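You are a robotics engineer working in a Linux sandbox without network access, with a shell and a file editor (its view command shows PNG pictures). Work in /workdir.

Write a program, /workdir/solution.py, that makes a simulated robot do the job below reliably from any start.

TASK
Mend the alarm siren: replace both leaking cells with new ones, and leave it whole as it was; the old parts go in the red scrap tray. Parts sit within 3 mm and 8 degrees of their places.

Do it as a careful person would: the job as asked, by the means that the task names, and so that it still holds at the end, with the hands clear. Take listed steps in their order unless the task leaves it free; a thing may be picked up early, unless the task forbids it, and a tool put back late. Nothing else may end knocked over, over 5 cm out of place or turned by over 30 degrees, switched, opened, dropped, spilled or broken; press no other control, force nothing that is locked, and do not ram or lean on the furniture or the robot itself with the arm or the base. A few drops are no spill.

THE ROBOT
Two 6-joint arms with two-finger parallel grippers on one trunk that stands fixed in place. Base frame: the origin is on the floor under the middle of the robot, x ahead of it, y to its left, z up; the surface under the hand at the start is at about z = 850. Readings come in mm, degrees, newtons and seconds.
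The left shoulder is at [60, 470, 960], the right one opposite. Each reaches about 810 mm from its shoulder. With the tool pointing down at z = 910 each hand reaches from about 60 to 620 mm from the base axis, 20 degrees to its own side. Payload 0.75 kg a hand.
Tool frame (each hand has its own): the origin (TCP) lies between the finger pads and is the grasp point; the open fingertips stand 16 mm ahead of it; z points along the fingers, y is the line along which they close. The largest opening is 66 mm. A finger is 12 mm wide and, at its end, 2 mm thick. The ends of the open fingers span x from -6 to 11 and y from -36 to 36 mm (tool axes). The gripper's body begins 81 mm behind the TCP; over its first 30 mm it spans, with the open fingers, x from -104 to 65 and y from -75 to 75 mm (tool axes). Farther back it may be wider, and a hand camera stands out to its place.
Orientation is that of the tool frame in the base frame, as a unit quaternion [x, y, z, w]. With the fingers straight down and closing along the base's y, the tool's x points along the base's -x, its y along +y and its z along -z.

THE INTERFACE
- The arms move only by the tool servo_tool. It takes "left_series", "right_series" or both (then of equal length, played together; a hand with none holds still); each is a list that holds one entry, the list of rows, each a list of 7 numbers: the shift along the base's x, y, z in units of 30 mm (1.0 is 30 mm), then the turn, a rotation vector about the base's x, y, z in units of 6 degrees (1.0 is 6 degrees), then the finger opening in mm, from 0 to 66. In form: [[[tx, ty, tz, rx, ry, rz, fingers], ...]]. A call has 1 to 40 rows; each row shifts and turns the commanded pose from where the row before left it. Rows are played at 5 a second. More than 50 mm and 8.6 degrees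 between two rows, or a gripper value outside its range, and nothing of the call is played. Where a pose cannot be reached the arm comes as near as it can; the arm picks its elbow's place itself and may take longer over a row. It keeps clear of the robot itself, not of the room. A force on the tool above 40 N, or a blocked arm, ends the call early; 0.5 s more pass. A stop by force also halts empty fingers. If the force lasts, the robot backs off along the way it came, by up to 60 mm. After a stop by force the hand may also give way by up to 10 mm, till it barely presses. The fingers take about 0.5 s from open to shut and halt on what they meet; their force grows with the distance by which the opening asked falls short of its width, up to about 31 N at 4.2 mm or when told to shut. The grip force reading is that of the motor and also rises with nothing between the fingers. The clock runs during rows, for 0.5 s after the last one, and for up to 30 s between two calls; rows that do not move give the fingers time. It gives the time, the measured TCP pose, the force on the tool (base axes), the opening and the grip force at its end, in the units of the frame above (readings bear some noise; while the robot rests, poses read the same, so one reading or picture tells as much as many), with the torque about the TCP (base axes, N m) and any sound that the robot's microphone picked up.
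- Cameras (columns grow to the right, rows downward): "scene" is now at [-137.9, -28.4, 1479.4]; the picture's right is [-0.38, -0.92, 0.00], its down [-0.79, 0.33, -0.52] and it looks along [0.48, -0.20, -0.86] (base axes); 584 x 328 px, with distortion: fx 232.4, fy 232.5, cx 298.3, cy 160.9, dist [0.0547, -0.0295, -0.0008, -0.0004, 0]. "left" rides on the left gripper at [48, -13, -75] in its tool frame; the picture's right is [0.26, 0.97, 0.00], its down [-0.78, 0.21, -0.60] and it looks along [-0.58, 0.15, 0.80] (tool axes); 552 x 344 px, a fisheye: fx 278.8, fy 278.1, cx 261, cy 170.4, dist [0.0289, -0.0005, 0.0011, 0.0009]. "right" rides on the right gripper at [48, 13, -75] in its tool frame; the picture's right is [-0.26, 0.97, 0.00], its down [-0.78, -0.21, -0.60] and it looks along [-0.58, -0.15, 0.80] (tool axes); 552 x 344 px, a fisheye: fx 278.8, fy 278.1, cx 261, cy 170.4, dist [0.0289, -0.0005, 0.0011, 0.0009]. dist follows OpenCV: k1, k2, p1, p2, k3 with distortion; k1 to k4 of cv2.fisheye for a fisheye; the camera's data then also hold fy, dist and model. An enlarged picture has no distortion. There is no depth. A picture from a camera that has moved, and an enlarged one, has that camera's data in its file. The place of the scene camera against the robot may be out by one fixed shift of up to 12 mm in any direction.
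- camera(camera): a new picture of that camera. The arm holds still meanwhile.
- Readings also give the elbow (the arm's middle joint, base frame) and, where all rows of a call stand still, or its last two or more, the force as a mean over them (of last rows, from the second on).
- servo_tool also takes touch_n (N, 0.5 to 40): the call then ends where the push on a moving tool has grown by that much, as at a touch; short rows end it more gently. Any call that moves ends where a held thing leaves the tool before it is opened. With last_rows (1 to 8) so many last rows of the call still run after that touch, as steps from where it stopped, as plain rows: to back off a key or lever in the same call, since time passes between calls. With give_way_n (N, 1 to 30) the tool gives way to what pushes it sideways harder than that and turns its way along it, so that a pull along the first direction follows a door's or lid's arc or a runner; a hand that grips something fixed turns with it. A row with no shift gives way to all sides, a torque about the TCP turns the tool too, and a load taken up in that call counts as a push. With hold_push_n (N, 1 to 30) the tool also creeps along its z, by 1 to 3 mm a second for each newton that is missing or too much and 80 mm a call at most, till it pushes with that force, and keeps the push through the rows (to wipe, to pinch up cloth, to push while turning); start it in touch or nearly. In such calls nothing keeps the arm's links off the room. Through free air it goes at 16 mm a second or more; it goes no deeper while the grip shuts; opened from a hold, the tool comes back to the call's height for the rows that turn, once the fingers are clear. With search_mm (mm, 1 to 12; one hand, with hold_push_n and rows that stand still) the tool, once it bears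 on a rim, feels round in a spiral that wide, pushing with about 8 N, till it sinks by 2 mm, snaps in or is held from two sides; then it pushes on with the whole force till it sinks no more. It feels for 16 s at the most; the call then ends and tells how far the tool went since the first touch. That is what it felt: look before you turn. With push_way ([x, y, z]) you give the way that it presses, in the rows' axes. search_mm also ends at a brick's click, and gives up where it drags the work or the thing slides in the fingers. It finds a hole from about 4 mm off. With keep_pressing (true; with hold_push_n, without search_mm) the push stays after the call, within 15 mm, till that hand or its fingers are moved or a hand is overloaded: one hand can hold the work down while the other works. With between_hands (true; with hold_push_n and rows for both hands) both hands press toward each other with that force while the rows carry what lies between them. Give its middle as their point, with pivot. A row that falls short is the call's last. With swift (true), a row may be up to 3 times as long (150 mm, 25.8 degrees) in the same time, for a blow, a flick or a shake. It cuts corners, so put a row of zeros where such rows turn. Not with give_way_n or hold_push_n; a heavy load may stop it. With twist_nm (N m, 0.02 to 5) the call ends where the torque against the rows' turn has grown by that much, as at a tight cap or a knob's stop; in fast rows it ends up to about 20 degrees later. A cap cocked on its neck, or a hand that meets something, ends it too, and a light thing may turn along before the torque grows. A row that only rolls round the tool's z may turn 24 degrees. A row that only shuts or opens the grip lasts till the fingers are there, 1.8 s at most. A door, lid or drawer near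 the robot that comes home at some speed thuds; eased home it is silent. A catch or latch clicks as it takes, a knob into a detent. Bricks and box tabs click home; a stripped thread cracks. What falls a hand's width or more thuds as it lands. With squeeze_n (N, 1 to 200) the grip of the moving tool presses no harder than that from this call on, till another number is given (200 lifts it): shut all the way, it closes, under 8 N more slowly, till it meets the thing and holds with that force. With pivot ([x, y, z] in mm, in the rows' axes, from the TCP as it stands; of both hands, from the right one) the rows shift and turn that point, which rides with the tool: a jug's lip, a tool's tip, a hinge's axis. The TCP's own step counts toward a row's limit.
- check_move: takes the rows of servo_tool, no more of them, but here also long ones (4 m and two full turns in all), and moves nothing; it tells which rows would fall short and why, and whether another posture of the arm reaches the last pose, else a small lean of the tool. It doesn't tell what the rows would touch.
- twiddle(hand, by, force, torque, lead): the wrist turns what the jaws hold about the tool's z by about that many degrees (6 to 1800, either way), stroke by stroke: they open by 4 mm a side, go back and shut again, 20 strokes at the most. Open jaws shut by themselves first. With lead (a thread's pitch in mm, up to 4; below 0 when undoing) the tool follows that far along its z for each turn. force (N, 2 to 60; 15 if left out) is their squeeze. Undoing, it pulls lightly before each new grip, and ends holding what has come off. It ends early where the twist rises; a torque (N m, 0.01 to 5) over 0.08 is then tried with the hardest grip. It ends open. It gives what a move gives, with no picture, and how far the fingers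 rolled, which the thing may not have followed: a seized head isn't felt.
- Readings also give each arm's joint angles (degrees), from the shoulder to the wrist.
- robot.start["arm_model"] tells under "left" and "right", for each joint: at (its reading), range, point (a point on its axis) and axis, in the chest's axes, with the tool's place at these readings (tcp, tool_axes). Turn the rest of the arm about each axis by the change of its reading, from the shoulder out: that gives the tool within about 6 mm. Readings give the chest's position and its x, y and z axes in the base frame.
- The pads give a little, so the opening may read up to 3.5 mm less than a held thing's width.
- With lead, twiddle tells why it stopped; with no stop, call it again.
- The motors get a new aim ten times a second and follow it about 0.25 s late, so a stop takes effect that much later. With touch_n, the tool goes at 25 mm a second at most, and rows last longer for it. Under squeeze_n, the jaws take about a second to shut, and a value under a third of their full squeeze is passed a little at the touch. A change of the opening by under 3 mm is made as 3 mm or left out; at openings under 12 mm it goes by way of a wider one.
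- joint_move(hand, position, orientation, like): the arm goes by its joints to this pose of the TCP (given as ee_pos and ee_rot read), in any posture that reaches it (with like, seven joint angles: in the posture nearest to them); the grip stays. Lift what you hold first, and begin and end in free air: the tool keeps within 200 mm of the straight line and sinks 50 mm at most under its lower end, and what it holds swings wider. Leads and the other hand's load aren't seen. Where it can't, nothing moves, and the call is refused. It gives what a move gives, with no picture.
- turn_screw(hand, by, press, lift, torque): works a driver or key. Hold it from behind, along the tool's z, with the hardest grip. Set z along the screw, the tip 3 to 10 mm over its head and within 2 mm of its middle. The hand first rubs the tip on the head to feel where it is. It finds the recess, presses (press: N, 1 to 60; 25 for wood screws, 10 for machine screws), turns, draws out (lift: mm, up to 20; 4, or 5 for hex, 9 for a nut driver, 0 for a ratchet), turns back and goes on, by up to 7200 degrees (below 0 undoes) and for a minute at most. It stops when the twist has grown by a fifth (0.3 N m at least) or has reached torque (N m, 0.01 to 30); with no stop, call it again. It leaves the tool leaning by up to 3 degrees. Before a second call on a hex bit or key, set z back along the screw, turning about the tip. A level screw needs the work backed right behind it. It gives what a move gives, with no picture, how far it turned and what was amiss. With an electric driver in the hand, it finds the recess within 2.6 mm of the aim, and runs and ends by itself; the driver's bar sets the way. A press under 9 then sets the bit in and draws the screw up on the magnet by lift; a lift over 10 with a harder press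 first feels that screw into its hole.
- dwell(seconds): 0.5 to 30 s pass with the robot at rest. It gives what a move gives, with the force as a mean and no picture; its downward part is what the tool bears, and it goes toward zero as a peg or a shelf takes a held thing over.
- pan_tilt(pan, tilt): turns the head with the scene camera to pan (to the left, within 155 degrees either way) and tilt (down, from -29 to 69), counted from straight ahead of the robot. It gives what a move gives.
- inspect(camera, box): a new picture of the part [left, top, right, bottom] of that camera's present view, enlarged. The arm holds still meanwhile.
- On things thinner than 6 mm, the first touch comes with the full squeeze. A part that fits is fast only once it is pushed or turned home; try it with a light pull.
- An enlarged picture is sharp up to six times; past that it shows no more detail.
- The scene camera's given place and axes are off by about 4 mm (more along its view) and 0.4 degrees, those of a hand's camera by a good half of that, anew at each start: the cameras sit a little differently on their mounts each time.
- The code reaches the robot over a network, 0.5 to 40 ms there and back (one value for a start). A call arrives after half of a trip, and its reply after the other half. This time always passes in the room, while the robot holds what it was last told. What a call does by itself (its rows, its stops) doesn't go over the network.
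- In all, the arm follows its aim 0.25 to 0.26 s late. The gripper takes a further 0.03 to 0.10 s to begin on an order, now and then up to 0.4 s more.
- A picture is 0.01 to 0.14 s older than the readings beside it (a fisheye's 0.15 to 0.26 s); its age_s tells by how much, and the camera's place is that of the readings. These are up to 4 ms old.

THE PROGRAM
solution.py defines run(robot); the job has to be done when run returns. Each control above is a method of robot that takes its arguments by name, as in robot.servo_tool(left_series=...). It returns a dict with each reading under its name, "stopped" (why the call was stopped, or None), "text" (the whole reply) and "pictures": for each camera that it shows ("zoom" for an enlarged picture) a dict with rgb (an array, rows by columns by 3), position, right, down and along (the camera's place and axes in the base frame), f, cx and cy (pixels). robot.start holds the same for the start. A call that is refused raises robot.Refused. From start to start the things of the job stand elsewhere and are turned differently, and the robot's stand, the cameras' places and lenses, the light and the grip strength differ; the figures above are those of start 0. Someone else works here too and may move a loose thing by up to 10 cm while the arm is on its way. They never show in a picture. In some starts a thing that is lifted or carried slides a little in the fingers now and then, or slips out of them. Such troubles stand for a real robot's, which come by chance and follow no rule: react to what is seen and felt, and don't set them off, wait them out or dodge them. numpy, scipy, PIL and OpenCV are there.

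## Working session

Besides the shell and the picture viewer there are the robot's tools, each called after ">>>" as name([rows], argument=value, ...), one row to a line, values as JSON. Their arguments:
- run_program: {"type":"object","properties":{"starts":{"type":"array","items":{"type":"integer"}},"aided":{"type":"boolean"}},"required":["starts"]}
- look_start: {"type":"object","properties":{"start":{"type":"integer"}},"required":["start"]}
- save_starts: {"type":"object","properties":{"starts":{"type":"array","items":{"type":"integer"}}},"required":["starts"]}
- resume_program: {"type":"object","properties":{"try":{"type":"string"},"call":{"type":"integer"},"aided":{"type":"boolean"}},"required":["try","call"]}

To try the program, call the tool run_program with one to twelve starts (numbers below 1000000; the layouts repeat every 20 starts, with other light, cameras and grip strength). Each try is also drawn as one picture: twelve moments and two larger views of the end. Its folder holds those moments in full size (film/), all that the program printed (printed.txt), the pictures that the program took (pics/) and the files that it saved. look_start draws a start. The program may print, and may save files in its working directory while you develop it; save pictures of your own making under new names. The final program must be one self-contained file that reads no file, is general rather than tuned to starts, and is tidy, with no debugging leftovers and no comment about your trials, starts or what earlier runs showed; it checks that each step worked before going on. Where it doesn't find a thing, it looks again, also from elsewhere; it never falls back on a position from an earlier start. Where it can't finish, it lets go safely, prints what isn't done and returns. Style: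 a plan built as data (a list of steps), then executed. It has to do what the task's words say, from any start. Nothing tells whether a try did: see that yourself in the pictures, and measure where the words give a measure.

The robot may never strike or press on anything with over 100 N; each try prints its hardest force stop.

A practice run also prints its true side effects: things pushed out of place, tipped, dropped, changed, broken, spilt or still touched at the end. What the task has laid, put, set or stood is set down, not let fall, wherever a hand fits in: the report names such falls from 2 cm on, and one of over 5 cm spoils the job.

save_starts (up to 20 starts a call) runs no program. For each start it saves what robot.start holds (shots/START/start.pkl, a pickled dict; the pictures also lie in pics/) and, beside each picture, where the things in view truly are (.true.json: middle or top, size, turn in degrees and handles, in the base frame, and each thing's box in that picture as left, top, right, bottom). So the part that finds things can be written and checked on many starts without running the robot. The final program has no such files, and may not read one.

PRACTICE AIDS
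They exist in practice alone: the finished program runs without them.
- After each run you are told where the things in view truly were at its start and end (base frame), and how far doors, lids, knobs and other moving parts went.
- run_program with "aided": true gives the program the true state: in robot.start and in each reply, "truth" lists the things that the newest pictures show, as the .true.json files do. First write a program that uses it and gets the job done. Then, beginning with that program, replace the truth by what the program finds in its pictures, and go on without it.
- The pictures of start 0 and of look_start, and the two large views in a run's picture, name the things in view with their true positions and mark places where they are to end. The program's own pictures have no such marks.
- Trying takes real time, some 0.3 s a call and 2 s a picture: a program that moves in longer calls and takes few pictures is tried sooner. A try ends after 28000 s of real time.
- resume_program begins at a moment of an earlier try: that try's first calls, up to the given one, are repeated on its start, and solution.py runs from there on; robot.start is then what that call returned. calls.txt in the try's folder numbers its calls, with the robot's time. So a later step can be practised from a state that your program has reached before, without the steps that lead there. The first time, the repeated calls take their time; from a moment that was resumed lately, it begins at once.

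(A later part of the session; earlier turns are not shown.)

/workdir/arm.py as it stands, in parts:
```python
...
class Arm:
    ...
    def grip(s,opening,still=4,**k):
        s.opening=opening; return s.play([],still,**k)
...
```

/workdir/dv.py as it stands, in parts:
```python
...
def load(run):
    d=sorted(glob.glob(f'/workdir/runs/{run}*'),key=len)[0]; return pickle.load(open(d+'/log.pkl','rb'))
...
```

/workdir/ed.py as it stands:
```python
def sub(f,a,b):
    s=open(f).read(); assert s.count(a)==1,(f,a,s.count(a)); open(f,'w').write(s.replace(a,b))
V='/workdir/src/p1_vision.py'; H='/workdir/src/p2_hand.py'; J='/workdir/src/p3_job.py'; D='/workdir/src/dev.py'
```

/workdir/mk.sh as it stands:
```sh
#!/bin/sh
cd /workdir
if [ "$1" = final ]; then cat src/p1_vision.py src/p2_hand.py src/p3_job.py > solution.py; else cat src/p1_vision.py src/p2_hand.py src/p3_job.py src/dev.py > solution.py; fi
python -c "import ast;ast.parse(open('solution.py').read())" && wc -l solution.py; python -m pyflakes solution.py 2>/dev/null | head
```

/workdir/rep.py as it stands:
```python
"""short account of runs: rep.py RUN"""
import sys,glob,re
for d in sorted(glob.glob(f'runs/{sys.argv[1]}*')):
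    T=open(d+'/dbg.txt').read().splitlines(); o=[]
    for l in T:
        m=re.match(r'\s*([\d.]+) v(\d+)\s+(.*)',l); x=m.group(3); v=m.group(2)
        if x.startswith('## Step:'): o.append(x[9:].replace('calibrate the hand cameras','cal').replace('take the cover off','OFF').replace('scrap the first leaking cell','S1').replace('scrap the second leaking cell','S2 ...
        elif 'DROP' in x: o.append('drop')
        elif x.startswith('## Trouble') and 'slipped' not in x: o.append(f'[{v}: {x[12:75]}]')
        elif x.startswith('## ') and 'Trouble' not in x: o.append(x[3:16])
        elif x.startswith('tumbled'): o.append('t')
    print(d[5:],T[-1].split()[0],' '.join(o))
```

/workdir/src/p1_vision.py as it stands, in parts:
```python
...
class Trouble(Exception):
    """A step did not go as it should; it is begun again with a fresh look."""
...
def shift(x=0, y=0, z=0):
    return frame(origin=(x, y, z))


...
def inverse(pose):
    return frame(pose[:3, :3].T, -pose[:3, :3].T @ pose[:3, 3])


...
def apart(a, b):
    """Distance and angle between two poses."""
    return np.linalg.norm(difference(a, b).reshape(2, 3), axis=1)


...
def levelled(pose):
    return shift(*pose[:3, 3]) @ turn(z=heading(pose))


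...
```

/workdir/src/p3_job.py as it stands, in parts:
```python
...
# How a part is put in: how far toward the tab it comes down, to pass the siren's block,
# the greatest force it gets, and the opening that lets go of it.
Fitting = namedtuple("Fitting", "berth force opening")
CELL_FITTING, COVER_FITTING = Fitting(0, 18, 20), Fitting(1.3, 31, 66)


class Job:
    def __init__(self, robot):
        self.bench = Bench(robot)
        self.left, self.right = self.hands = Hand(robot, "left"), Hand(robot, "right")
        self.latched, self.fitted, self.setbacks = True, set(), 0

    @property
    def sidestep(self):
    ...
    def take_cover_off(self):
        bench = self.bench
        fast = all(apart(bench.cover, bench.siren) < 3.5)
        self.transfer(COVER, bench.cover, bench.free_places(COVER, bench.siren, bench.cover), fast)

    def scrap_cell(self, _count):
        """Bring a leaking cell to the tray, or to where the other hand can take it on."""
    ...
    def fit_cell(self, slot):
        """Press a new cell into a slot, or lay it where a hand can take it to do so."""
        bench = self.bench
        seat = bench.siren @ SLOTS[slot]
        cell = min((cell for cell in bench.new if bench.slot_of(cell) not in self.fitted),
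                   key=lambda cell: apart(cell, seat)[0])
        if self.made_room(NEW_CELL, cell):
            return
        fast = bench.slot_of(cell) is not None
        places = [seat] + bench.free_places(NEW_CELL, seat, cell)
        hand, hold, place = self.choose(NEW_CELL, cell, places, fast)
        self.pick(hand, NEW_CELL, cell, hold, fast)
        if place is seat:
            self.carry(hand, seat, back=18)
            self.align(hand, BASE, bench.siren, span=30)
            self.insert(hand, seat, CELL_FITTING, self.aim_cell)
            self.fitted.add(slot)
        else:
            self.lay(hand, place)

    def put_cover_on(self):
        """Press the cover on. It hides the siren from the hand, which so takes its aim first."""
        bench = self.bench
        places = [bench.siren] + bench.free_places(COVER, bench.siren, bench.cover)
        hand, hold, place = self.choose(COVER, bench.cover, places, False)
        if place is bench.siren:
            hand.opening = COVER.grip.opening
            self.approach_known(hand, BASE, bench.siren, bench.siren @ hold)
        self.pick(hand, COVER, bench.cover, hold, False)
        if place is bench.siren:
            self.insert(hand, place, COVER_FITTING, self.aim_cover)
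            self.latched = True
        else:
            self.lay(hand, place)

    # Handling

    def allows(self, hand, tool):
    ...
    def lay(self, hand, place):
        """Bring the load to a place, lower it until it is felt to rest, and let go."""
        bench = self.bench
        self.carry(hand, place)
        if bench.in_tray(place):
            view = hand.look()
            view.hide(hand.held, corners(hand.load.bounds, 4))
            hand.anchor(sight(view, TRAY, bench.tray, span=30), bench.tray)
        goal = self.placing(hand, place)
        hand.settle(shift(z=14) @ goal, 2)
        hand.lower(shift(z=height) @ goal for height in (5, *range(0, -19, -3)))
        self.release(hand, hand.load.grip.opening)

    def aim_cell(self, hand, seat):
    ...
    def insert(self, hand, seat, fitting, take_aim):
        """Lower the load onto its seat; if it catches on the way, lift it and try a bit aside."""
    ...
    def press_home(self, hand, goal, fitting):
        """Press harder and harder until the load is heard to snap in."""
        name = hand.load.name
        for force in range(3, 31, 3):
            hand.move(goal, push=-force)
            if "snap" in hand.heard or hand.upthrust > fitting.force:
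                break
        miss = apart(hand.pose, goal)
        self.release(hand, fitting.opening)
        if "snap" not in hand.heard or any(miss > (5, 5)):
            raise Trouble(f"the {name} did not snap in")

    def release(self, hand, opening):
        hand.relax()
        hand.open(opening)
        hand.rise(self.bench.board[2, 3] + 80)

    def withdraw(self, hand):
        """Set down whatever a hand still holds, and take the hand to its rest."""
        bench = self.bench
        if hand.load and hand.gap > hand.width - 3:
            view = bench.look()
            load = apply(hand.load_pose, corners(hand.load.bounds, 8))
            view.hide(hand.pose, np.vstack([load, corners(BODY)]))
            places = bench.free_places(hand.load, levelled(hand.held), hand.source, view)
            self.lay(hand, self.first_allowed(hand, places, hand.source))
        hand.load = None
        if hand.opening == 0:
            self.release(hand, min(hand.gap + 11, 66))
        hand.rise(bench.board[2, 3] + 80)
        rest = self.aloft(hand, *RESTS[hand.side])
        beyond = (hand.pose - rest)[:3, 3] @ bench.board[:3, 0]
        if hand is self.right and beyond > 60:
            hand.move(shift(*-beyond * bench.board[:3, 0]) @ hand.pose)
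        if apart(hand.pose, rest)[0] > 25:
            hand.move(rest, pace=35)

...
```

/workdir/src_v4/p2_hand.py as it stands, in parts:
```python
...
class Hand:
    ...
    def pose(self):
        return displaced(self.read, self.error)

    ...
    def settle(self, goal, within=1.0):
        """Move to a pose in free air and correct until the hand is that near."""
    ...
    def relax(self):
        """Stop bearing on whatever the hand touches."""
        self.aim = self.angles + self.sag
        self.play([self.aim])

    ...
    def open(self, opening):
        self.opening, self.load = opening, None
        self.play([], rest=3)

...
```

>>> run_program(starts=[243,244,248,249,253,254,257,258,281,250])

```text
start 243: the program ran to its end; ended at 348 s after 268 calls; force stops 0; side effects: none; picture: runs/023_start243/film.png
truly, at the start (base frame, mm): new green cell middle [292.0, -215.0, 870.0], turned -90.0 degrees; new green cell middle [348.0, -215.0, 870.0], turned -90.0 degrees; siren cover middle [317.0, -80.0, 887.0], turned -90.0 degrees; red scrap tray top [337.0, 105.0, 862.0], turned -90.0 degrees; red scrap tray middle [337.0, 105.0, 869.0], turned -90.0 degrees; alarm siren base middle [317.0, -77.0, 870.0], turned -90.0 degrees; narrow blue kit board middle [325.0, -90.0, 858.0], turned -90.0 degrees; pliers middle [513.0, -158.0, 858.0], turned -70.0 degrees; preheater dial middle [511.0, -6.0, 874.0], turned to 0.0 degrees (shut 0.0, open 240.0); preheater power key middle [520.0, -50.0, 876.0], slid to -0.0 (shut 0.0, open 2.0); iron cord middle [576.0, -354.0, 856.0]; board preheater middle [600.0, 40.0, 875.0], turned -90.0 degrees; soldering iron middle [701.0, -265.0, 891.0], turned -90.0 degrees; flux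 brush middle [598.0, -452.0, 854.0], turned 2.0 degrees; siren leaflet middle [325.0, -623.0, 983.0], turned -90.0 degrees; glass dish middle [670.0, -155.0, 857.0], turned -90.0 degrees
truly, at the end (base frame, mm): new green cell middle [307.0, -99.0, 875.0], turned -89.0 degrees; new green cell middle [335.0, -98.0, 875.0], turned -89.0 degrees; siren cover middle [321.0, -80.0, 887.0], turned -89.0 degrees; leaking cell middle [362.0, 106.0, 869.0], turned -90.0 degrees; leaking cell middle [311.0, 105.0, 869.0], turned -90.0 degrees; red scrap tray top [337.0, 105.0, 862.0], turned -90.0 degrees; red scrap tray middle [337.0, 105.0, 869.0], turned -90.0 degrees; narrow blue kit board middle [325.0, -90.0, 858.0], turned -90.0 degrees; alarm siren base middle [320.0, -77.0, 870.0], turned -89.0 degrees; pliers middle [513.0, -158.0, 858.0], turned -70.0 degrees; preheater power key middle [520.0, -50.0, 876.0], slid to -0.0 (shut 0.0, open 2.0); preheater dial middle [511.0, -6.0, 874.0], turned to 0.0 degrees (shut 0.0, open 240.0); iron cord middle [576.0, -354.0, 856.0]; board preheater middle [600.0, 40.0, 875.0], turned -90.0 degrees; preheater plug middle [690.0, 247.0, 901.0], turned -90.0 degrees; preheater cord middle [667.0, 181.0, 872.0]
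truly, parts that move: preheater dial turns from 0 (shut) to 240 (open) degrees: 0 at the start, 0 to 0 on the way, 0 at the end; preheater power key slides from 0 (shut) to 2 (open) mm: -0 at the start, -0 to -0 on the way, -0 at the end
250 Trouble: the new cell is not where it was
348 The siren is mended and the leaking cells are in the tray.

start 244: the program ran to its end; ended at 362 s after 279 calls; force stops 0; side effects: none; picture: runs/023_start244/film.png
truly, at the start (base frame, mm): new green cell middle [342.0, -215.0, 870.0], turned -90.0 degrees; new green cell middle [398.0, -215.0, 870.0], turned -90.0 degrees; siren cover middle [367.0, -80.0, 887.0], turned -90.0 degrees; red scrap tray top [387.0, 105.0, 862.0], turned -90.0 degrees; alarm siren base middle [367.0, -77.0, 870.0], turned -90.0 degrees; red scrap tray middle [387.0, 105.0, 869.0], turned -90.0 degrees; narrow blue kit board middle [375.0, -90.0, 858.0], turned -90.0 degrees; preheater dial middle [561.0, -6.0, 874.0], turned to 0.0 degrees (shut 0.0, open 240.0); preheater power key middle [570.0, -50.0, 876.0], slid to -0.0 (shut 0.0, open 2.0); pliers middle [563.0, -159.0, 858.0], turned -70.0 degrees; board preheater middle [650.0, 40.0, 875.0], turned -90.0 degrees
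truly, at the end (base frame, mm): new green cell middle [358.0, -98.0, 875.0], turned -92.0 degrees; new green cell middle [386.0, -98.0, 875.0], turned -92.0 degrees; siren cover middle [373.0, -80.0, 887.0], turned -92.0 degrees; leaking cell middle [364.0, 105.0, 869.0], turned -90.0 degrees; leaking cell middle [413.0, 105.0, 869.0], turned -90.0 degrees; red scrap tray top [387.0, 105.0, 862.0], turned -90.0 degrees; red scrap tray middle [387.0, 105.0, 869.0], turned -90.0 degrees; narrow blue kit board middle [375.0, -90.0, 858.0], turned -90.0 degrees; alarm siren base middle [373.0, -77.0, 870.0], turned -92.0 degrees; pliers middle [563.0, -159.0, 858.0], turned -70.0 degrees; preheater power key middle [570.0, -50.0, 876.0], slid to -0.0 (shut 0.0, open 2.0); preheater dial middle [561.0, -6.0, 874.0], turned to 0.0 degrees (shut 0.0, open 240.0); iron cord middle [625.0, -354.0, 856.0]; board preheater middle [650.0, 40.0, 875.0], turned -90.0 degrees; preheater plug middle [740.0, 247.0, 901.0], turned -90.0 degrees; preheater cord middle [717.0, 181.0, 872.0]
truly, parts that move: preheater dial turns from 0 (shut) to 240 (open) degrees: 0 at the start, 0 to 0 on the way, 0 at the end; preheater power key slides from 0 (shut) to 2 (open) mm: -0 at the start, -0 to -0 on the way, -0 at the end
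362 The siren is mended and the leaking cells are in the tray.

start 248: the program ran to its end; ended at 339 s after 266 calls; force stops 0; side effects: none; picture: runs/023_start248/film.png
truly, at the start (base frame, mm): new green cell middle [292.0, -215.0, 870.0], turned -90.0 degrees; new green cell middle [348.0, -215.0, 870.0], turned -90.0 degrees; siren cover middle [317.0, -80.0, 887.0], turned -90.0 degrees; red scrap tray top [337.0, 105.0, 862.0], turned -90.0 degrees; red scrap tray middle [337.0, 105.0, 869.0], turned -90.0 degrees; alarm siren base middle [317.0, -77.0, 870.0], turned -90.0 degrees; narrow blue kit board middle [325.0, -90.0, 858.0], turned -90.0 degrees; pliers middle [513.0, -159.0, 858.0], turned -70.0 degrees; iron cord middle [575.0, -354.0, 856.0]; preheater dial middle [511.0, -6.0, 874.0], turned to 0.0 degrees (shut 0.0, open 240.0); preheater power key middle [520.0, -50.0, 876.0], slid to -0.0 (shut 0.0, open 2.0); flux brush middle [598.0, -452.0, 854.0], turned 2.0 degrees; lacquer brush middle [598.0, -472.0, 854.0], turned 2.0 degrees; soldering iron middle [701.0, -265.0, 891.0], turned -90.0 degrees; board preheater middle [600.0, 40.0, 875.0], turned -90.0 degrees; siren leaflet middle [345.0, -653.0, 983.0], turned -81.0 degrees
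truly, at the end (base frame, mm): new green cell middle [306.0, -100.0, 875.0], turned -91.0 degrees; new green cell middle [334.0, -101.0, 875.0], turned -91.0 degrees; siren cover middle [320.0, -83.0, 887.0], turned -90.0 degrees; leaking cell middle [311.0, 105.0, 869.0], turned -90.0 degrees; leaking cell middle [363.0, 106.0, 869.0], turned -90.0 degrees; red scrap tray top [337.0, 105.0, 862.0], turned -90.0 degrees; red scrap tray middle [337.0, 105.0, 869.0], turned -90.0 degrees; narrow blue kit board middle [325.0, -90.0, 858.0], turned -90.0 degrees; alarm siren base middle [320.0, -80.0, 870.0], turned -91.0 degrees; pliers middle [513.0, -159.0, 858.0], turned -70.0 degrees; preheater power key middle [520.0, -50.0, 876.0], slid to -0.0 (shut 0.0, open 2.0); preheater dial middle [511.0, -6.0, 874.0], turned to 0.0 degrees (shut 0.0, open 240.0); iron cord middle [575.0, -354.0, 856.0]; board preheater middle [600.0, 40.0, 875.0], turned -90.0 degrees; preheater plug middle [690.0, 247.0, 901.0], turned -90.0 degrees; preheater cord middle [667.0, 181.0, 872.0]
truly, parts that move: preheater dial turns from 0 (shut) to 240 (open) degrees: 0 at the start, 0 to 0 on the way, 0 at the end; preheater power key slides from 0 (shut) to 2 (open) mm: -0 at the start, -0 to -0 on the way, -0 at the end
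339 The siren is mended and the leaking cells are in the tray.

start 249: the program ran to its end; ended at 348 s after 277 calls; force stops 0; side effects: none; picture: runs/023_start249/film.png
truly, at the start (base frame, mm): new green cell middle [392.0, -265.0, 870.0], turned -90.0 degrees; new green cell middle [448.0, -265.0, 870.0], turned -90.0 degrees; siren cover middle [417.0, -130.0, 887.0], turned -90.0 degrees; red scrap tray top [437.0, 55.0, 862.0], turned -90.0 degrees; red scrap tray middle [437.0, 55.0, 869.0], turned -90.0 degrees; alarm siren base middle [417.0, -127.0, 870.0], turned -90.0 degrees; narrow blue kit board middle [425.0, -140.0, 858.0], turned -90.0 degrees; preheater dial middle [611.0, -56.0, 874.0], turned to 0.0 degrees (shut 0.0, open 240.0); preheater power key middle [620.0, -100.0, 876.0], slid to -0.0 (shut 0.0, open 2.0); pliers middle [613.0, -208.0, 858.0], turned -70.0 degrees
truly, at the end (base frame, mm): new green cell middle [405.0, -149.0, 876.0], turned -90.0 degrees; siren cover middle [419.0, -131.0, 887.0], turned -90.0 degrees; leaking cell middle [413.0, 57.0, 869.0], turned -90.0 degrees; leaking cell middle [464.0, 53.0, 869.0], turned -89.0 degrees; red scrap tray top [437.0, 55.0, 862.0], turned -90.0 degrees; red scrap tray middle [437.0, 55.0, 869.0], turned -90.0 degrees; narrow blue kit board middle [425.0, -140.0, 858.0], turned -90.0 degrees; alarm siren base middle [419.0, -128.0, 870.0], turned -90.0 degrees; pliers middle [613.0, -208.0, 858.0], turned -70.0 degrees; preheater power key middle [620.0, -100.0, 876.0], slid to -0.0 (shut 0.0, open 2.0); preheater dial middle [611.0, -56.0, 874.0], turned to 0.0 degrees (shut 0.0, open 240.0); iron cord middle [676.0, -404.0, 856.0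]; board preheater middle [700.0, -10.0, 875.0], turned -90.0 degrees; preheater plug middle [790.0, 197.0, 901.0], turned -90.0 degrees; preheater cord middle [767.0, 131.0, 872.0]; soldering iron middle [801.0, -315.0, 891.0], turned -90.0 degrees
truly, parts that move: preheater dial turns from 0 (shut) to 240 (open) degrees: 0 at the start, 0 to 0 on the way, 0 at the end; preheater power key slides from 0 (shut) to 2 (open) mm: -0 at the start, -0 to -0 on the way, -0 at the end
348 The siren is mended and the leaking cells are in the tray.

start 253: the program ran to its end; ended at 405 s after 328 calls; force stops 0; side effects: none; picture: runs/023_start253/film.png
truly, at the start (base frame, mm): new green cell middle [292.0, -65.0, 870.0], turned -90.0 degrees; new green cell middle [348.0, -65.0, 870.0], turned -90.0 degrees; siren cover middle [317.0, 70.0, 887.0], turned -90.0 degrees; red scrap tray top [337.0, 255.0, 862.0], turned -90.0 degrees; red scrap tray middle [337.0, 255.0, 869.0], turned -90.0 degrees; narrow blue kit board middle [325.0, 60.0, 858.0], turned -90.0 degrees; alarm siren base middle [317.0, 73.0, 870.0], turned -90.0 degrees; preheater dial middle [511.0, 144.0, 874.0], turned to 0.0 degrees (shut 0.0, open 240.0); pliers middle [513.0, -8.0, 858.0], turned -70.0 degrees; board preheater middle [600.0, 190.0, 875.0], turned -90.0 degrees; iron cord middle [576.0, -204.0, 856.0]; preheater cord middle [667.0, 331.0, 872.0]; siren leaflet middle [340.0, -475.0, 983.0], turned -92.0 degrees; preheater plug middle [690.0, 397.0, 901.0], turned -90.0 degrees
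truly, at the end (base frame, mm): new green cell middle [305.0, 53.0, 875.0], turned -91.0 degrees; new green cell middle [333.0, 52.0, 875.0], turned -91.0 degrees; siren cover middle [319.0, 70.0, 887.0], turned -91.0 degrees; leaking cell middle [364.0, 255.0, 869.0], turned -90.0 degrees; leaking cell middle [314.0, 254.0, 869.0], turned -90.0 degrees; red scrap tray top [337.0, 255.0, 862.0], turned -90.0 degrees; red scrap tray middle [337.0, 255.0, 869.0], turned -90.0 degrees; narrow blue kit board middle [325.0, 60.0, 858.0], turned -90.0 degrees; alarm siren base middle [319.0, 73.0, 870.0], turned -91.0 degrees; pliers middle [513.0, -8.0, 858.0], turned -70.0 degrees; preheater power key middle [520.0, 100.0, 876.0], slid to -0.0 (shut 0.0, open 2.0); preheater dial middle [511.0, 144.0, 874.0], turned to 0.0 degrees (shut 0.0, open 240.0); iron cord middle [576.0, -204.0, 856.0]; board preheater middle [600.0, 190.0, 875.0], turned -90.0 degrees; preheater plug middle [690.0, 397.0, 901.0], turned -90.0 degrees; preheater cord middle [667.0, 331.0, 872.0]
truly, parts that move: preheater dial turns from 0 (shut) to 240 (open) degrees: 0 at the start, 0 to 0 on the way, 0 at the end; preheater power key slides from 0 (shut) to 2 (open) mm: -0 at the start, -0 to -0 on the way, -0 at the end
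405 The siren is mended and the leaking cells are in the tray.

start 254: the program ran to its end; ended at 399 s after 324 calls; force stops 0; side effects: none; picture: runs/023_start254/film.png
truly, at the start (base frame, mm): new green cell middle [292.0, -65.0, 870.0], turned -90.0 degrees; new green cell middle [348.0, -65.0, 870.0], turned -90.0 degrees; siren cover middle [317.0, 70.0, 887.0], turned -90.0 degrees; red scrap tray top [337.0, 255.0, 862.0], turned -90.0 degrees; narrow blue kit board middle [325.0, 60.0, 858.0], turned -90.0 degrees; alarm siren base middle [317.0, 73.0, 870.0], turned -90.0 degrees; red scrap tray middle [337.0, 255.0, 869.0], turned -90.0 degrees; pliers middle [513.0, -9.0, 858.0], turned -70.0 degrees; preheater dial middle [511.0, 144.0, 874.0], turned to 0.0 degrees (shut 0.0, open 240.0); iron cord middle [576.0, -204.0, 856.0]; board preheater middle [600.0, 190.0, 875.0], turned -90.0 degrees; soldering iron middle [701.0, -115.0, 891.0], turned -90.0 degrees; flux brush middle [598.0, -302.0, 854.0], turned 2.0 degrees; siren leaflet middle [335.0, -501.0, 983.0], turned -86.0 degrees
truly, at the end (base frame, mm): new green cell middle [303.0, 53.0, 875.0], turned -91.0 degrees; new green cell middle [331.0, 52.0, 875.0], turned -91.0 degrees; siren cover middle [318.0, 70.0, 887.0], turned -91.0 degrees; leaking cell middle [362.0, 254.0, 869.0], turned -89.0 degrees; leaking cell middle [313.0, 254.0, 869.0], turned -90.0 degrees; red scrap tray top [337.0, 254.0, 862.0], turned -90.0 degrees; red scrap tray middle [337.0, 254.0, 869.0], turned -90.0 degrees; narrow blue kit board middle [325.0, 60.0, 858.0], turned -90.0 degrees; alarm siren base middle [318.0, 73.0, 870.0], turned -91.0 degrees; pliers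 middle [513.0, -9.0, 858.0], turned -70.0 degrees; preheater power key middle [520.0, 100.0, 876.0], slid to -0.0 (shut 0.0, open 2.0); preheater dial middle [511.0, 144.0, 874.0], turned to 0.0 degrees (shut 0.0, open 240.0); iron cord middle [576.0, -204.0, 856.0]; board preheater middle [600.0, 190.0, 875.0], turned -90.0 degrees; preheater plug middle [690.0, 397.0, 901.0], turned -90.0 degrees; preheater cord middle [667.0, 331.0, 872.0]
truly, parts that move: preheater dial turns from 0 (shut) to 240 (open) degrees: 0 at the start, 0 to 0 on the way, 0 at the end; preheater power key slides from 0 (shut) to 2 (open) mm: -0 at the start, -0 to -0 on the way, -0 at the end
399 The siren is mended and the leaking cells are in the tray.

start 257: the program ran to its end; ended at 412 s after 328 calls; force stops 0; side effects: none; picture: runs/023_start257/film.png
truly, at the start (base frame, mm): new green cell middle [292.0, -65.0, 870.0], turned -90.0 degrees; new green cell middle [348.0, -65.0, 870.0], turned -90.0 degrees; siren cover middle [317.0, 70.0, 887.0], turned -90.0 degrees; red scrap tray top [337.0, 255.0, 862.0], turned -90.0 degrees; narrow blue kit board middle [325.0, 60.0, 858.0], turned -90.0 degrees; alarm siren base middle [317.0, 73.0, 870.0], turned -90.0 degrees; red scrap tray middle [337.0, 255.0, 869.0], turned -90.0 degrees; pliers middle [513.0, -8.0, 858.0], turned -70.0 degrees; preheater dial middle [511.0, 144.0, 874.0], turned to 0.0 degrees (shut 0.0, open 240.0); board preheater middle [600.0, 190.0, 875.0], turned -90.0 degrees; iron cord middle [576.0, -204.0, 856.0]; soldering iron middle [701.0, -115.0, 891.0], turned -90.0 degrees; glass dish middle [670.0, -5.0, 857.0], turned -90.0 degrees
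truly, at the end (base frame, mm): new green cell middle [304.0, 49.0, 875.0], turned -90.0 degrees; new green cell middle [332.0, 49.0, 876.0], turned -90.0 degrees; siren cover middle [318.0, 68.0, 887.0], turned -90.0 degrees; leaking cell middle [360.0, 254.0, 869.0], turned -90.0 degrees; leaking cell middle [313.0, 254.0, 869.0], turned -90.0 degrees; red scrap tray top [338.0, 255.0, 862.0], turned -90.0 degrees; red scrap tray middle [338.0, 255.0, 869.0], turned -90.0 degrees; narrow blue kit board middle [325.0, 60.0, 858.0], turned -90.0 degrees; alarm siren base middle [318.0, 71.0, 870.0], turned -90.0 degrees; preheater dial middle [511.0, 144.0, 874.0], turned to 0.0 degrees (shut 0.0, open 240.0); pliers middle [513.0, -8.0, 858.0], turned -70.0 degrees; preheater power key middle [520.0, 100.0, 876.0], slid to -0.0 (shut 0.0, open 2.0); board preheater middle [600.0, 190.0, 875.0], turned -90.0 degrees; iron cord middle [576.0, -204.0, 856.0]; preheater cord middle [667.0, 331.0, 872.0]; preheater plug middle [690.0, 397.0, 901.0], turned -90.0 degrees
truly, parts that move: preheater dial turns from 0 (shut) to 240 (open) degrees: 0 at the start, 0 to 0 on the way, 0 at the end; preheater power key slides from 0 (shut) to 2 (open) mm: -0 at the start, -0 to -0 on the way, -0 at the end
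412 The siren is mended and the leaking cells are in the tray.

start 258: the program ran to its end; ended at 382 s after 298 calls; force stops 0; side effects: none; picture: runs/023_start258/film.png
truly, at the start (base frame, mm): new green cell middle [342.0, -215.0, 870.0], turned -90.0 degrees; new green cell middle [398.0, -215.0, 870.0], turned -90.0 degrees; siren cover middle [367.0, -80.0, 887.0], turned -90.0 degrees; red scrap tray top [387.0, 105.0, 862.0], turned -90.0 degrees; alarm siren base middle [367.0, -77.0, 870.0], turned -90.0 degrees; red scrap tray middle [387.0, 105.0, 869.0], turned -90.0 degrees; narrow blue kit board middle [375.0, -90.0, 858.0], turned -90.0 degrees; pliers middle [563.0, -159.0, 858.0], turned -70.0 degrees; preheater dial middle [561.0, -6.0, 874.0], turned to 0.0 degrees (shut 0.0, open 240.0); preheater power key middle [570.0, -50.0, 876.0], slid to -0.0 (shut 0.0, open 2.0); iron cord middle [625.0, -354.0, 856.0]; siren leaflet middle [411.0, -578.0, 983.0], turned -91.0 degrees; board preheater middle [650.0, 40.0, 875.0], turned -90.0 degrees; soldering iron middle [751.0, -265.0, 891.0], turned -90.0 degrees; flux brush middle [648.0, -452.0, 854.0], turned 2.0 degrees; glass dish middle [720.0, -155.0, 857.0], turned -90.0 degrees
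truly, at the end (base frame, mm): new green cell middle [357.0, -97.0, 875.0], turned -89.0 degrees; new green cell middle [385.0, -97.0, 875.0], turned -89.0 degrees; siren cover middle [371.0, -79.0, 887.0], turned -89.0 degrees; leaking cell middle [413.0, 105.0, 869.0], turned -90.0 degrees; leaking cell middle [364.0, 107.0, 869.0], turned -91.0 degrees; red scrap tray top [388.0, 105.0, 862.0], turned -90.0 degrees; red scrap tray middle [388.0, 105.0, 869.0], turned -90.0 degrees; narrow blue kit board middle [375.0, -90.0, 858.0], turned -90.0 degrees; alarm siren base middle [371.0, -76.0, 870.0], turned -89.0 degrees; pliers middle [563.0, -159.0, 858.0], turned -70.0 degrees; preheater power key middle [570.0, -50.0, 876.0], slid to -0.0 (shut 0.0, open 2.0); preheater dial middle [561.0, -6.0, 874.0], turned to 0.0 degrees (shut 0.0, open 240.0); iron cord middle [625.0, -354.0, 856.0]; board preheater middle [650.0, 40.0, 875.0], turned -90.0 degrees; preheater plug middle [740.0, 247.0, 901.0], turned -90.0 degrees; siren leaflet middle [411.0, -578.0, 983.0], turned -91.0 degrees
truly, parts that move: preheater dial turns from 0 (shut) to 240 (open) degrees: 0 at the start, 0 to 0 on the way, 0 at the end; preheater power key slides from 0 (shut) to 2 (open) mm: -0 at the start, -0 to -0 on the way, -0 at the end
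382 The siren is mended and the leaking cells are in the tray.

start 281: the program ran to its end; ended at 400 s after 329 calls; force stops 0; side effects: none; picture: runs/023_start281/film.png
truly, at the start (base frame, mm): new green cell middle [342.0, -115.0, 870.0], turned -90.0 degrees; new green cell middle [398.0, -115.0, 870.0], turned -90.0 degrees; siren cover middle [367.0, 20.0, 887.0], turned -90.0 degrees; red scrap tray top [387.0, 205.0, 862.0], turned -90.0 degrees; red scrap tray middle [387.0, 205.0, 869.0], turned -90.0 degrees; alarm siren base middle [367.0, 23.0, 870.0], turned -90.0 degrees; narrow blue kit board middle [375.0, 10.0, 858.0], turned -90.0 degrees; preheater dial middle [561.0, 94.0, 874.0], turned to 0.0 degrees (shut 0.0, open 240.0); preheater power key middle [570.0, 50.0, 876.0], slid to -0.0 (shut 0.0, open 2.0); pliers middle [563.0, -59.0, 858.0], turned -70.0 degrees; board preheater middle [650.0, 140.0, 875.0], turned -90.0 degrees; iron cord middle [626.0, -254.0, 856.0]
truly, at the end (base frame, mm): new green cell middle [355.0, 2.0, 875.0], turned -91.0 degrees; new green cell middle [383.0, 2.0, 876.0], turned -91.0 degrees; siren cover middle [369.0, 20.0, 887.0], turned -90.0 degrees; leaking cell middle [413.0, 205.0, 869.0], turned -90.0 degrees; leaking cell middle [362.0, 206.0, 869.0], turned -90.0 degrees; red scrap tray top [387.0, 205.0, 862.0], turned -90.0 degrees; red scrap tray middle [387.0, 205.0, 869.0], turned -90.0 degrees; narrow blue kit board middle [375.0, 10.0, 858.0], turned -90.0 degrees; alarm siren base middle [369.0, 23.0, 870.0], turned -91.0 degrees; pliers middle [563.0, -59.0, 858.0], turned -70.0 degrees; preheater power key middle [570.0, 50.0, 876.0], slid to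 -0.0 (shut 0.0, open 2.0); preheater dial middle [561.0, 94.0, 874.0], turned to 0.0 degrees (shut 0.0, open 240.0); iron cord middle [626.0, -254.0, 856.0]; board preheater middle [650.0, 140.0, 875.0], turned -90.0 degrees; preheater plug middle [740.0, 347.0, 901.0], turned -90.0 degrees; preheater cord middle [717.0, 281.0, 872.0]
truly, parts that move: preheater dial turns from 0 (shut) to 240 (open) degrees: 0 at the start, 0 to 0 on the way, 0 at the end; preheater power key slides from 0 (shut) to 2 (open) mm: -0 at the start, -0 to -0 on the way, -0 at the end
400 The siren is mended and the leaking cells are in the tray.

start 250: the program ran to its end; ended at 424 s after 338 calls; force stops 0; side effects: none; picture: runs/023_start250/film.png
truly, at the start (base frame, mm): new green cell middle [292.0, -165.0, 870.0], turned -90.0 degrees; new green cell middle [348.0, -165.0, 870.0], turned -90.0 degrees; siren cover middle [317.0, -30.0, 887.0], turned -90.0 degrees; red scrap tray top [337.0, 155.0, 862.0], turned -90.0 degrees; alarm siren base middle [317.0, -27.0, 870.0], turned -90.0 degrees; red scrap tray middle [337.0, 155.0, 869.0], turned -90.0 degrees; narrow blue kit board middle [325.0, -40.0, 858.0], turned -90.0 degrees; pliers middle [513.0, -109.0, 858.0], turned -70.0 degrees; preheater dial middle [511.0, 44.0, 874.0], turned to 0.0 degrees (shut 0.0, open 240.0); preheater power key middle [520.0, 0.0, 876.0], slid to -0.0 (shut 0.0, open 2.0); iron cord middle [576.0, -304.0, 856.0]; board preheater middle [600.0, 90.0, 875.0], turned -90.0 degrees; flux brush middle [598.0, -402.0, 854.0], turned 2.0 degrees; soldering iron middle [701.0, -215.0, 891.0], turned -90.0 degrees; lacquer brush middle [598.0, -422.0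, 854.0], turned 2.0 degrees; glass dish middle [670.0, -105.0, 857.0], turned -90.0 degrees
truly, at the end (base frame, mm): new green cell middle [306.0, -48.0, 875.0], turned -91.0 degrees; new green cell middle [334.0, -49.0, 875.0], turned -91.0 degrees; siren cover middle [320.0, -30.0, 887.0], turned -91.0 degrees; leaking cell middle [363.0, 153.0, 869.0], turned -90.0 degrees; leaking cell middle [312.0, 153.0, 869.0], turned -90.0 degrees; red scrap tray top [337.0, 155.0, 862.0], turned -90.0 degrees; red scrap tray middle [337.0, 155.0, 869.0], turned -90.0 degrees; narrow blue kit board middle [325.0, -40.0, 858.0], turned -90.0 degrees; alarm siren base middle [320.0, -27.0, 870.0], turned -91.0 degrees; pliers middle [513.0, -109.0, 858.0], turned -70.0 degrees; preheater power key middle [520.0, 0.0, 876.0], slid to -0.0 (shut 0.0, open 2.0); preheater dial middle [511.0, 44.0, 874.0], turned to 0.0 degrees (shut 0.0, open 240.0); iron cord middle [576.0, -304.0, 856.0]; board preheater middle [600.0, 90.0, 875.0], turned -90.0 degrees; preheater plug middle [690.0, 297.0, 901.0], turned -90.0 degrees; preheater cord middle [667.0, 231.0, 872.0]
truly, parts that move: preheater dial turns from 0 (shut) to 240 (open) degrees: 0 at the start, 0 to 0 on the way, 0 at the end; preheater power key slides from 0 (shut) to 2 (open) mm: -0 at the start, -0 to -0 on the way, -0 at the end
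424 The siren is mended and the leaking cells are in the tray.
```

```bash
cd /workdir && python rep.py 023 | cut -c1-170; grep -B3 -A6 "Trouble" runs/023_start243/dbg.txt | cut -c1-190; cat pr.py | head -20; python pr.py 023 | cut -c1-150 | head -34
```

```text
023_start243 348.3 cal@1 OFF@6 S1@12 S2@19 F1@26 F2@32 [34: the new cell is not where it was] F2@35 ON@41 The siren is 
023_start244 362.0 cal@1 OFF@6 S1@12 S1@18 S2@23 F1@30 F2@36 ON@42 The siren is 
023_start248 338.9 cal@1 OFF@6 S1@12 S2@19 F1@26 F2@32 ON@38 The siren is 
023_start249 347.6 cal@1 OFF@6 S1@12 S1@18 S2@23 F1@30 F2@36 ON@42 The siren is 
023_start250 424.4 cal@1 OFF@6 S1@12 S1@18 S2@23 S2@29 F1@34 F2@40 ON@46 The siren is 
023_start253 405.4 cal@1 OFF@6 S1@12 S1@18 S2@23 S2@29 F1@34 F2@40 ON@46 The siren is 
023_start254 399.0 cal@1 OFF@6 S1@12 S1@18 S2@23 S2@29 F1@34 F2@40 ON@46 The siren is 
023_start257 411.9 cal@1 OFF@7 S1@13 S1@19 S2@24 S2@30 F1@35 F2@41 ON@47 The siren is 
023_start258 381.6 cal@1 OFF@6 S1@12 S2@19 S2@25 F1@30 F2@36 ON@42 The siren is 
023_start281 399.6 cal@1 OFF@6 S1@12 S1@18 S2@23 S2@29 F1@34 F2@40 ON@46 The siren is 
 248.8 v33      mv r tips [124.6 -33.1  30.6] miss [ 0.3 -1.6 -2.6 -0.3  0.   0.4] push None F [1.  0.2 1.8] gap 23.9
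 249.9 v33      mv r tips [124.6 -33.1  30.6] miss [ 0.3 -0.2 -0.4  0.3  0.  -0.3] push None F [-0.4 -0.1 -2.3] gap 23.9
 249.9 v34   sight FAILED new cell (0,) 0.19
 249.9 v34  ## Trouble: the new cell is not where it was
 251.4 v34      mv r tips [124.9 -33.3  65. ] miss [ 1.   0.8  1.   0.   0.2 -0.2] push None F [-0.2 -0.2 -2.6] gap 23.9
 257.6 v34      mv r tips [130.  -0. 240.] miss [-0.5  0.3  0.7  0.8 -2.1 -0.5] push None F [ 0.4 -0.5 -2.3] gap 23.9
 257.6 v35   bench [320.5, -94.5, 857.4] open True siren [-10, -4, 1] cover [-9, 70, 0] tray [-196, 11, 0] old [[-206, 36, -175], [-194, -14, 5]] new [[8, 11, 1], [215, -40, -2]]
 257.6 v35  ## Step: fit the front new cell
 264.3 v35      mv r tips [226.3 -40.9  91.1] miss [ 3.4 -4.7  0.5 -2.3  1.8 -0.5] push None F [3.2 2.6 0.6] gap 65.8
 264.3 v36   sight new cell (30,) 1.0 [-3.0, 3.3, -6.4, 0.0, 0.8, -0.5]
"""press profiles: pr.py RUNGLOB"""
import sys,glob,re
for d in sorted(sum([glob.glob(f'runs/{a}*') for a in sys.argv[1:]],[])):
    step=None; row=[]; last=[]
    for l in open(d+'/dbg.txt'):
        if '## Step' in l or 'Trouble' in l or 'The siren' in l:
            if row: print(d[5:].replace('_start','/'),step,' '.join(last[-2:]),'|',' '.join(row),'TROUBLE' if 'Trouble' in l else '')
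            row=[]; last=[]; step={'rear':'F1','fron':'F2','cove':'ON'}.get(l.split('Step: ')[-1][8:12]) if 'Step: fit' in l or 'Step: put' in l else None
        if not step: continue
        m=re.search(r'sight (open siren|cover|new cell) \S+ ([\d.]+) \[(.*?)\]',l)
        if m: last.append(m.group(1)[0]+m.group(2))
        m=re.search(r'miss \[(.*?)\] push (\S+) F \[(.*?)\] gap (\S+)',l)
        if m and m.group(2)!='None' and (m.group(2)!='0' or not row):
            z=[float(x) for x in m.group(1).split()]; f=[float(x) for x in m.group(3).split()]
            row.append((f'({z[0]:.1f},{z[1]:.1f}) ' if not row else '')+f'{z[2]:.1f}/{f[2]:.0f}')
        if 'snap' in l: row.append('*')
023/243 F1 o0.86 o0.91 | (-0.4,1.6) 4.3/8 * 0.4/6 
023/243 F2 o0.94 o0.93 | (0.9,-0.1) 2.5/6 * -0.3/7 
023/243 ON c1.0 o0.95 | (-0.5,-0.5) 2.1/5 1.9/9 1.8/12 1.7/15 1.7/19 1.5/22 * 0.9/23 
023/244 F1 o0.9 o0.9 | (-0.3,0.8) 4.1/6 1.6/6 * -0.5/7 
023/244 F2 o0.95 o0.96 | (0.5,0.3) 2.8/6 2.5/4 * 0.2/9 
023/244 ON c1.0 o0.95 | (-0.1,0.2) 2.7/7 2.6/11 2.6/15 2.6/17 2.5/18 * 1.6/23 
023/248 F1 o0.86 o0.89 | (0.3,0.2) 4.7/7 * 0.7/6 
023/248 F2 o0.94 o0.93 | (0.0,0.1) 3.4/7 1.8/5 * -0.8/9 
023/248 ON c1.0 o0.96 | (0.6,0.1) 2.5/2 2.3/5 2.1/10 2.0/14 1.8/19 * 0.7/24 
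023/249 F1 o0.86 o0.9 | (-0.0,0.4) 4.8/5 * 0.7/6 
023/249 F2 o0.97 o0.93 | (0.1,-0.0) 3.5/7 * 0.3/6 
023/249 ON c1.0 o0.93 | (0.0,-0.4) 2.6/5 2.4/8 2.4/11 2.3/18 * 1.1/22 
023/250 F1 o0.85 o0.93 | (1.0,0.5) 4.7/6 * 0.4/6 
023/250 F2 o0.96 o0.94 | (0.7,0.6) 4.6/5 2.5/6 * -0.2/6 
023/250 ON c1.0 o0.94 | (-0.5,0.7) 2.4/6 2.4/7 2.2/12 2.2/16 * 1.0/21 
023/253 F1 o0.93 o0.97 | (-0.3,-0.6) 5.0/3 1.5/6 * -0.4/8 
023/253 F2 o1.0 o0.83 | (-0.3,-0.4) 3.1/6 0.5/4 0.1/6 * -2.0/9 
023/253 ON c1.0 o0.93 | (0.4,-0.3) 2.7/6 2.4/7 2.3/10 2.0/17 * 1.2/21 
023/254 F1 o0.89 o0.97 | (-0.1,0.3) 4.5/4 3.2/8 * -0.7/11 
023/254 F2 o1.0 o0.85 | (0.3,-0.2) 4.1/4 2.5/5 -1.2/6 * -1.9/9 
023/254 ON c0.92 o0.88 | (0.7,0.8) 3.4/6 2.7/9 2.6/12 2.2/15 * 1.2/19 
023/257 F1 o0.91 o0.95 | (-0.2,1.2) 4.2/2 2.5/5 * -1.2/6 
023/257 F2 o1.0 o0.96 | (-0.8,0.4) 5.2/4 3.4/7 * -0.8/10 
023/257 ON c1.0 o0.9 | (0.6,0.9) 2.4/8 2.3/8 2.1/12 1.9/16 1.8/18 * 0.9/21 
023/258 F1 o0.91 o0.91 | (-0.5,-0.1) 4.7/5 * -0.7/6 
023/258 F2 o0.96 o0.93 | * 1.2/8 
023/258 ON c1.0 o0.92 | (-0.4,-0.0) 2.5/7 2.4/11 2.3/13 2.2/14 2.2/17 2.1/20 * 1.0/26 
023/281 F1 o0.87 o0.97 | (-1.0,0.4) 5.2/5 3.8/5 * 0.6/6 
023/281 F2 o1.0 o0.99 | (-0.5,0.8) 2.9/4 0.6/6 0.3/3 -0.6/6 * -3.0/15 
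023/281 ON c1.0 o0.95 | (0.3,-0.1) 2.6/6 2.2/7 2.0/11 1.8/15 1.6/18 * 0.8/23 
```

```bash
cd /workdir && rm -rf src_v5 && cp -r src src_v5 && cat > /tmp/e1.py <<'EOF'
import sys; sys.path.insert(0,'/workdir')
from ed import *
sub(J,'''# the greatest force it gets, and the opening that lets go of it.
Fitting = namedtuple("Fitting", "berth force opening")
CELL_FITTING, COVER_FITTING = Fitting(0, 18, 20), Fitting(1.3, 31, 66)
''','''# and the greatest force it gets.
Fitting = namedtuple("Fitting", "berth force")
CELL_FITTING, COVER_FITTING = Fitting(0, 18), Fitting(1.3, 31)
''')
sub(J,'''        self.latched, self.fitted, self.setbacks = True, set(), 0
''','''        self.latched, self.fitted, self.setbacks = True, set(), 0
        self.first_place = None
''')
sub(J,'''        bench = self.bench
        fast = all(apart(bench.cover, bench.siren) < 3.5)
''','''        bench = self.bench
        if self.first_place is None:
            self.first_place = bench.siren
        fast = all(apart(bench.cover, bench.siren) < 3.5)
''')
sub(J,'''            self.fitted.add(slot)
        else:''','''            self.fitted.add(slot)
            self.release(hand)
        else:''')
sub(J,'''            self.latched = True
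        else:
            self.lay(hand, place)
''','''            self.latched = True
            self.slide_back(hand)
            self.release(hand)
        else:
            self.lay(hand, place)
''')
sub(J,"        self.release(hand, hand.load.grip.opening)\n","        self.release(hand)\n")
sub(J,'''        name = hand.load.name
        for force in range(3, 31, 3):''','''        name, hand.load = hand.load.name, None
        for force in range(3, 31, 3):''')
sub(J,'''        miss = apart(hand.pose, goal)
        self.release(hand, fitting.opening)
        if "snap" not in hand.heard or any(miss > (5, 5)):
            raise Trouble(f"the {name} did not snap in")

    def release(self, hand, opening):
        hand.relax()
        hand.open(opening)
''','''        if "snap" not in hand.heard or any(apart(hand.pose, goal) > 5):
            raise Trouble(f"the {name} did not snap in")

    def slide_back(self, hand):
        """The siren creeps while it is worked on: slide it back by the cover in the hand."""
        if self.first_place is not None and apart(self.bench.siren, self.first_place)[0] < 20:
            hand.relax()
            goal = self.first_place @ inverse(hand.load_pose)
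            hand.settle(shift(z=hand.pose[2, 3] - goal[2, 3]) @ goal, 1.2)

    def release(self, hand):
        hand.relax()
        hand.open(min(hand.gap + 10, 66))
''')
sub(J,"self.release(hand, min(hand.gap + 11, 66))","self.release(hand)")
EOF
python /tmp/e1.py && awk 'length>100{print FILENAME": "FNR}' src/p*.py; ./mk.sh
```

```text
1386 solution.py
```

```bash
cd /workdir && cat > /tmp/e1.py <<'EOF'
import sys; sys.path.insert(0,'/workdir')
from ed import *
sub(J,'''            goal = self.first_place @ inverse(hand.load_pose)
            hand.settle(shift(z=hand.pose[2, 3] - goal[2, 3]) @ goal, 1.2)
''','''            back = self.first_place @ inverse(levelled(hand.held))
            back[2, 3] = 0
            hand.settle(back @ hand.pose, 1.2)
''')
EOF
python /tmp/e1.py && ./mk.sh
```

```text
1387 solution.py
```

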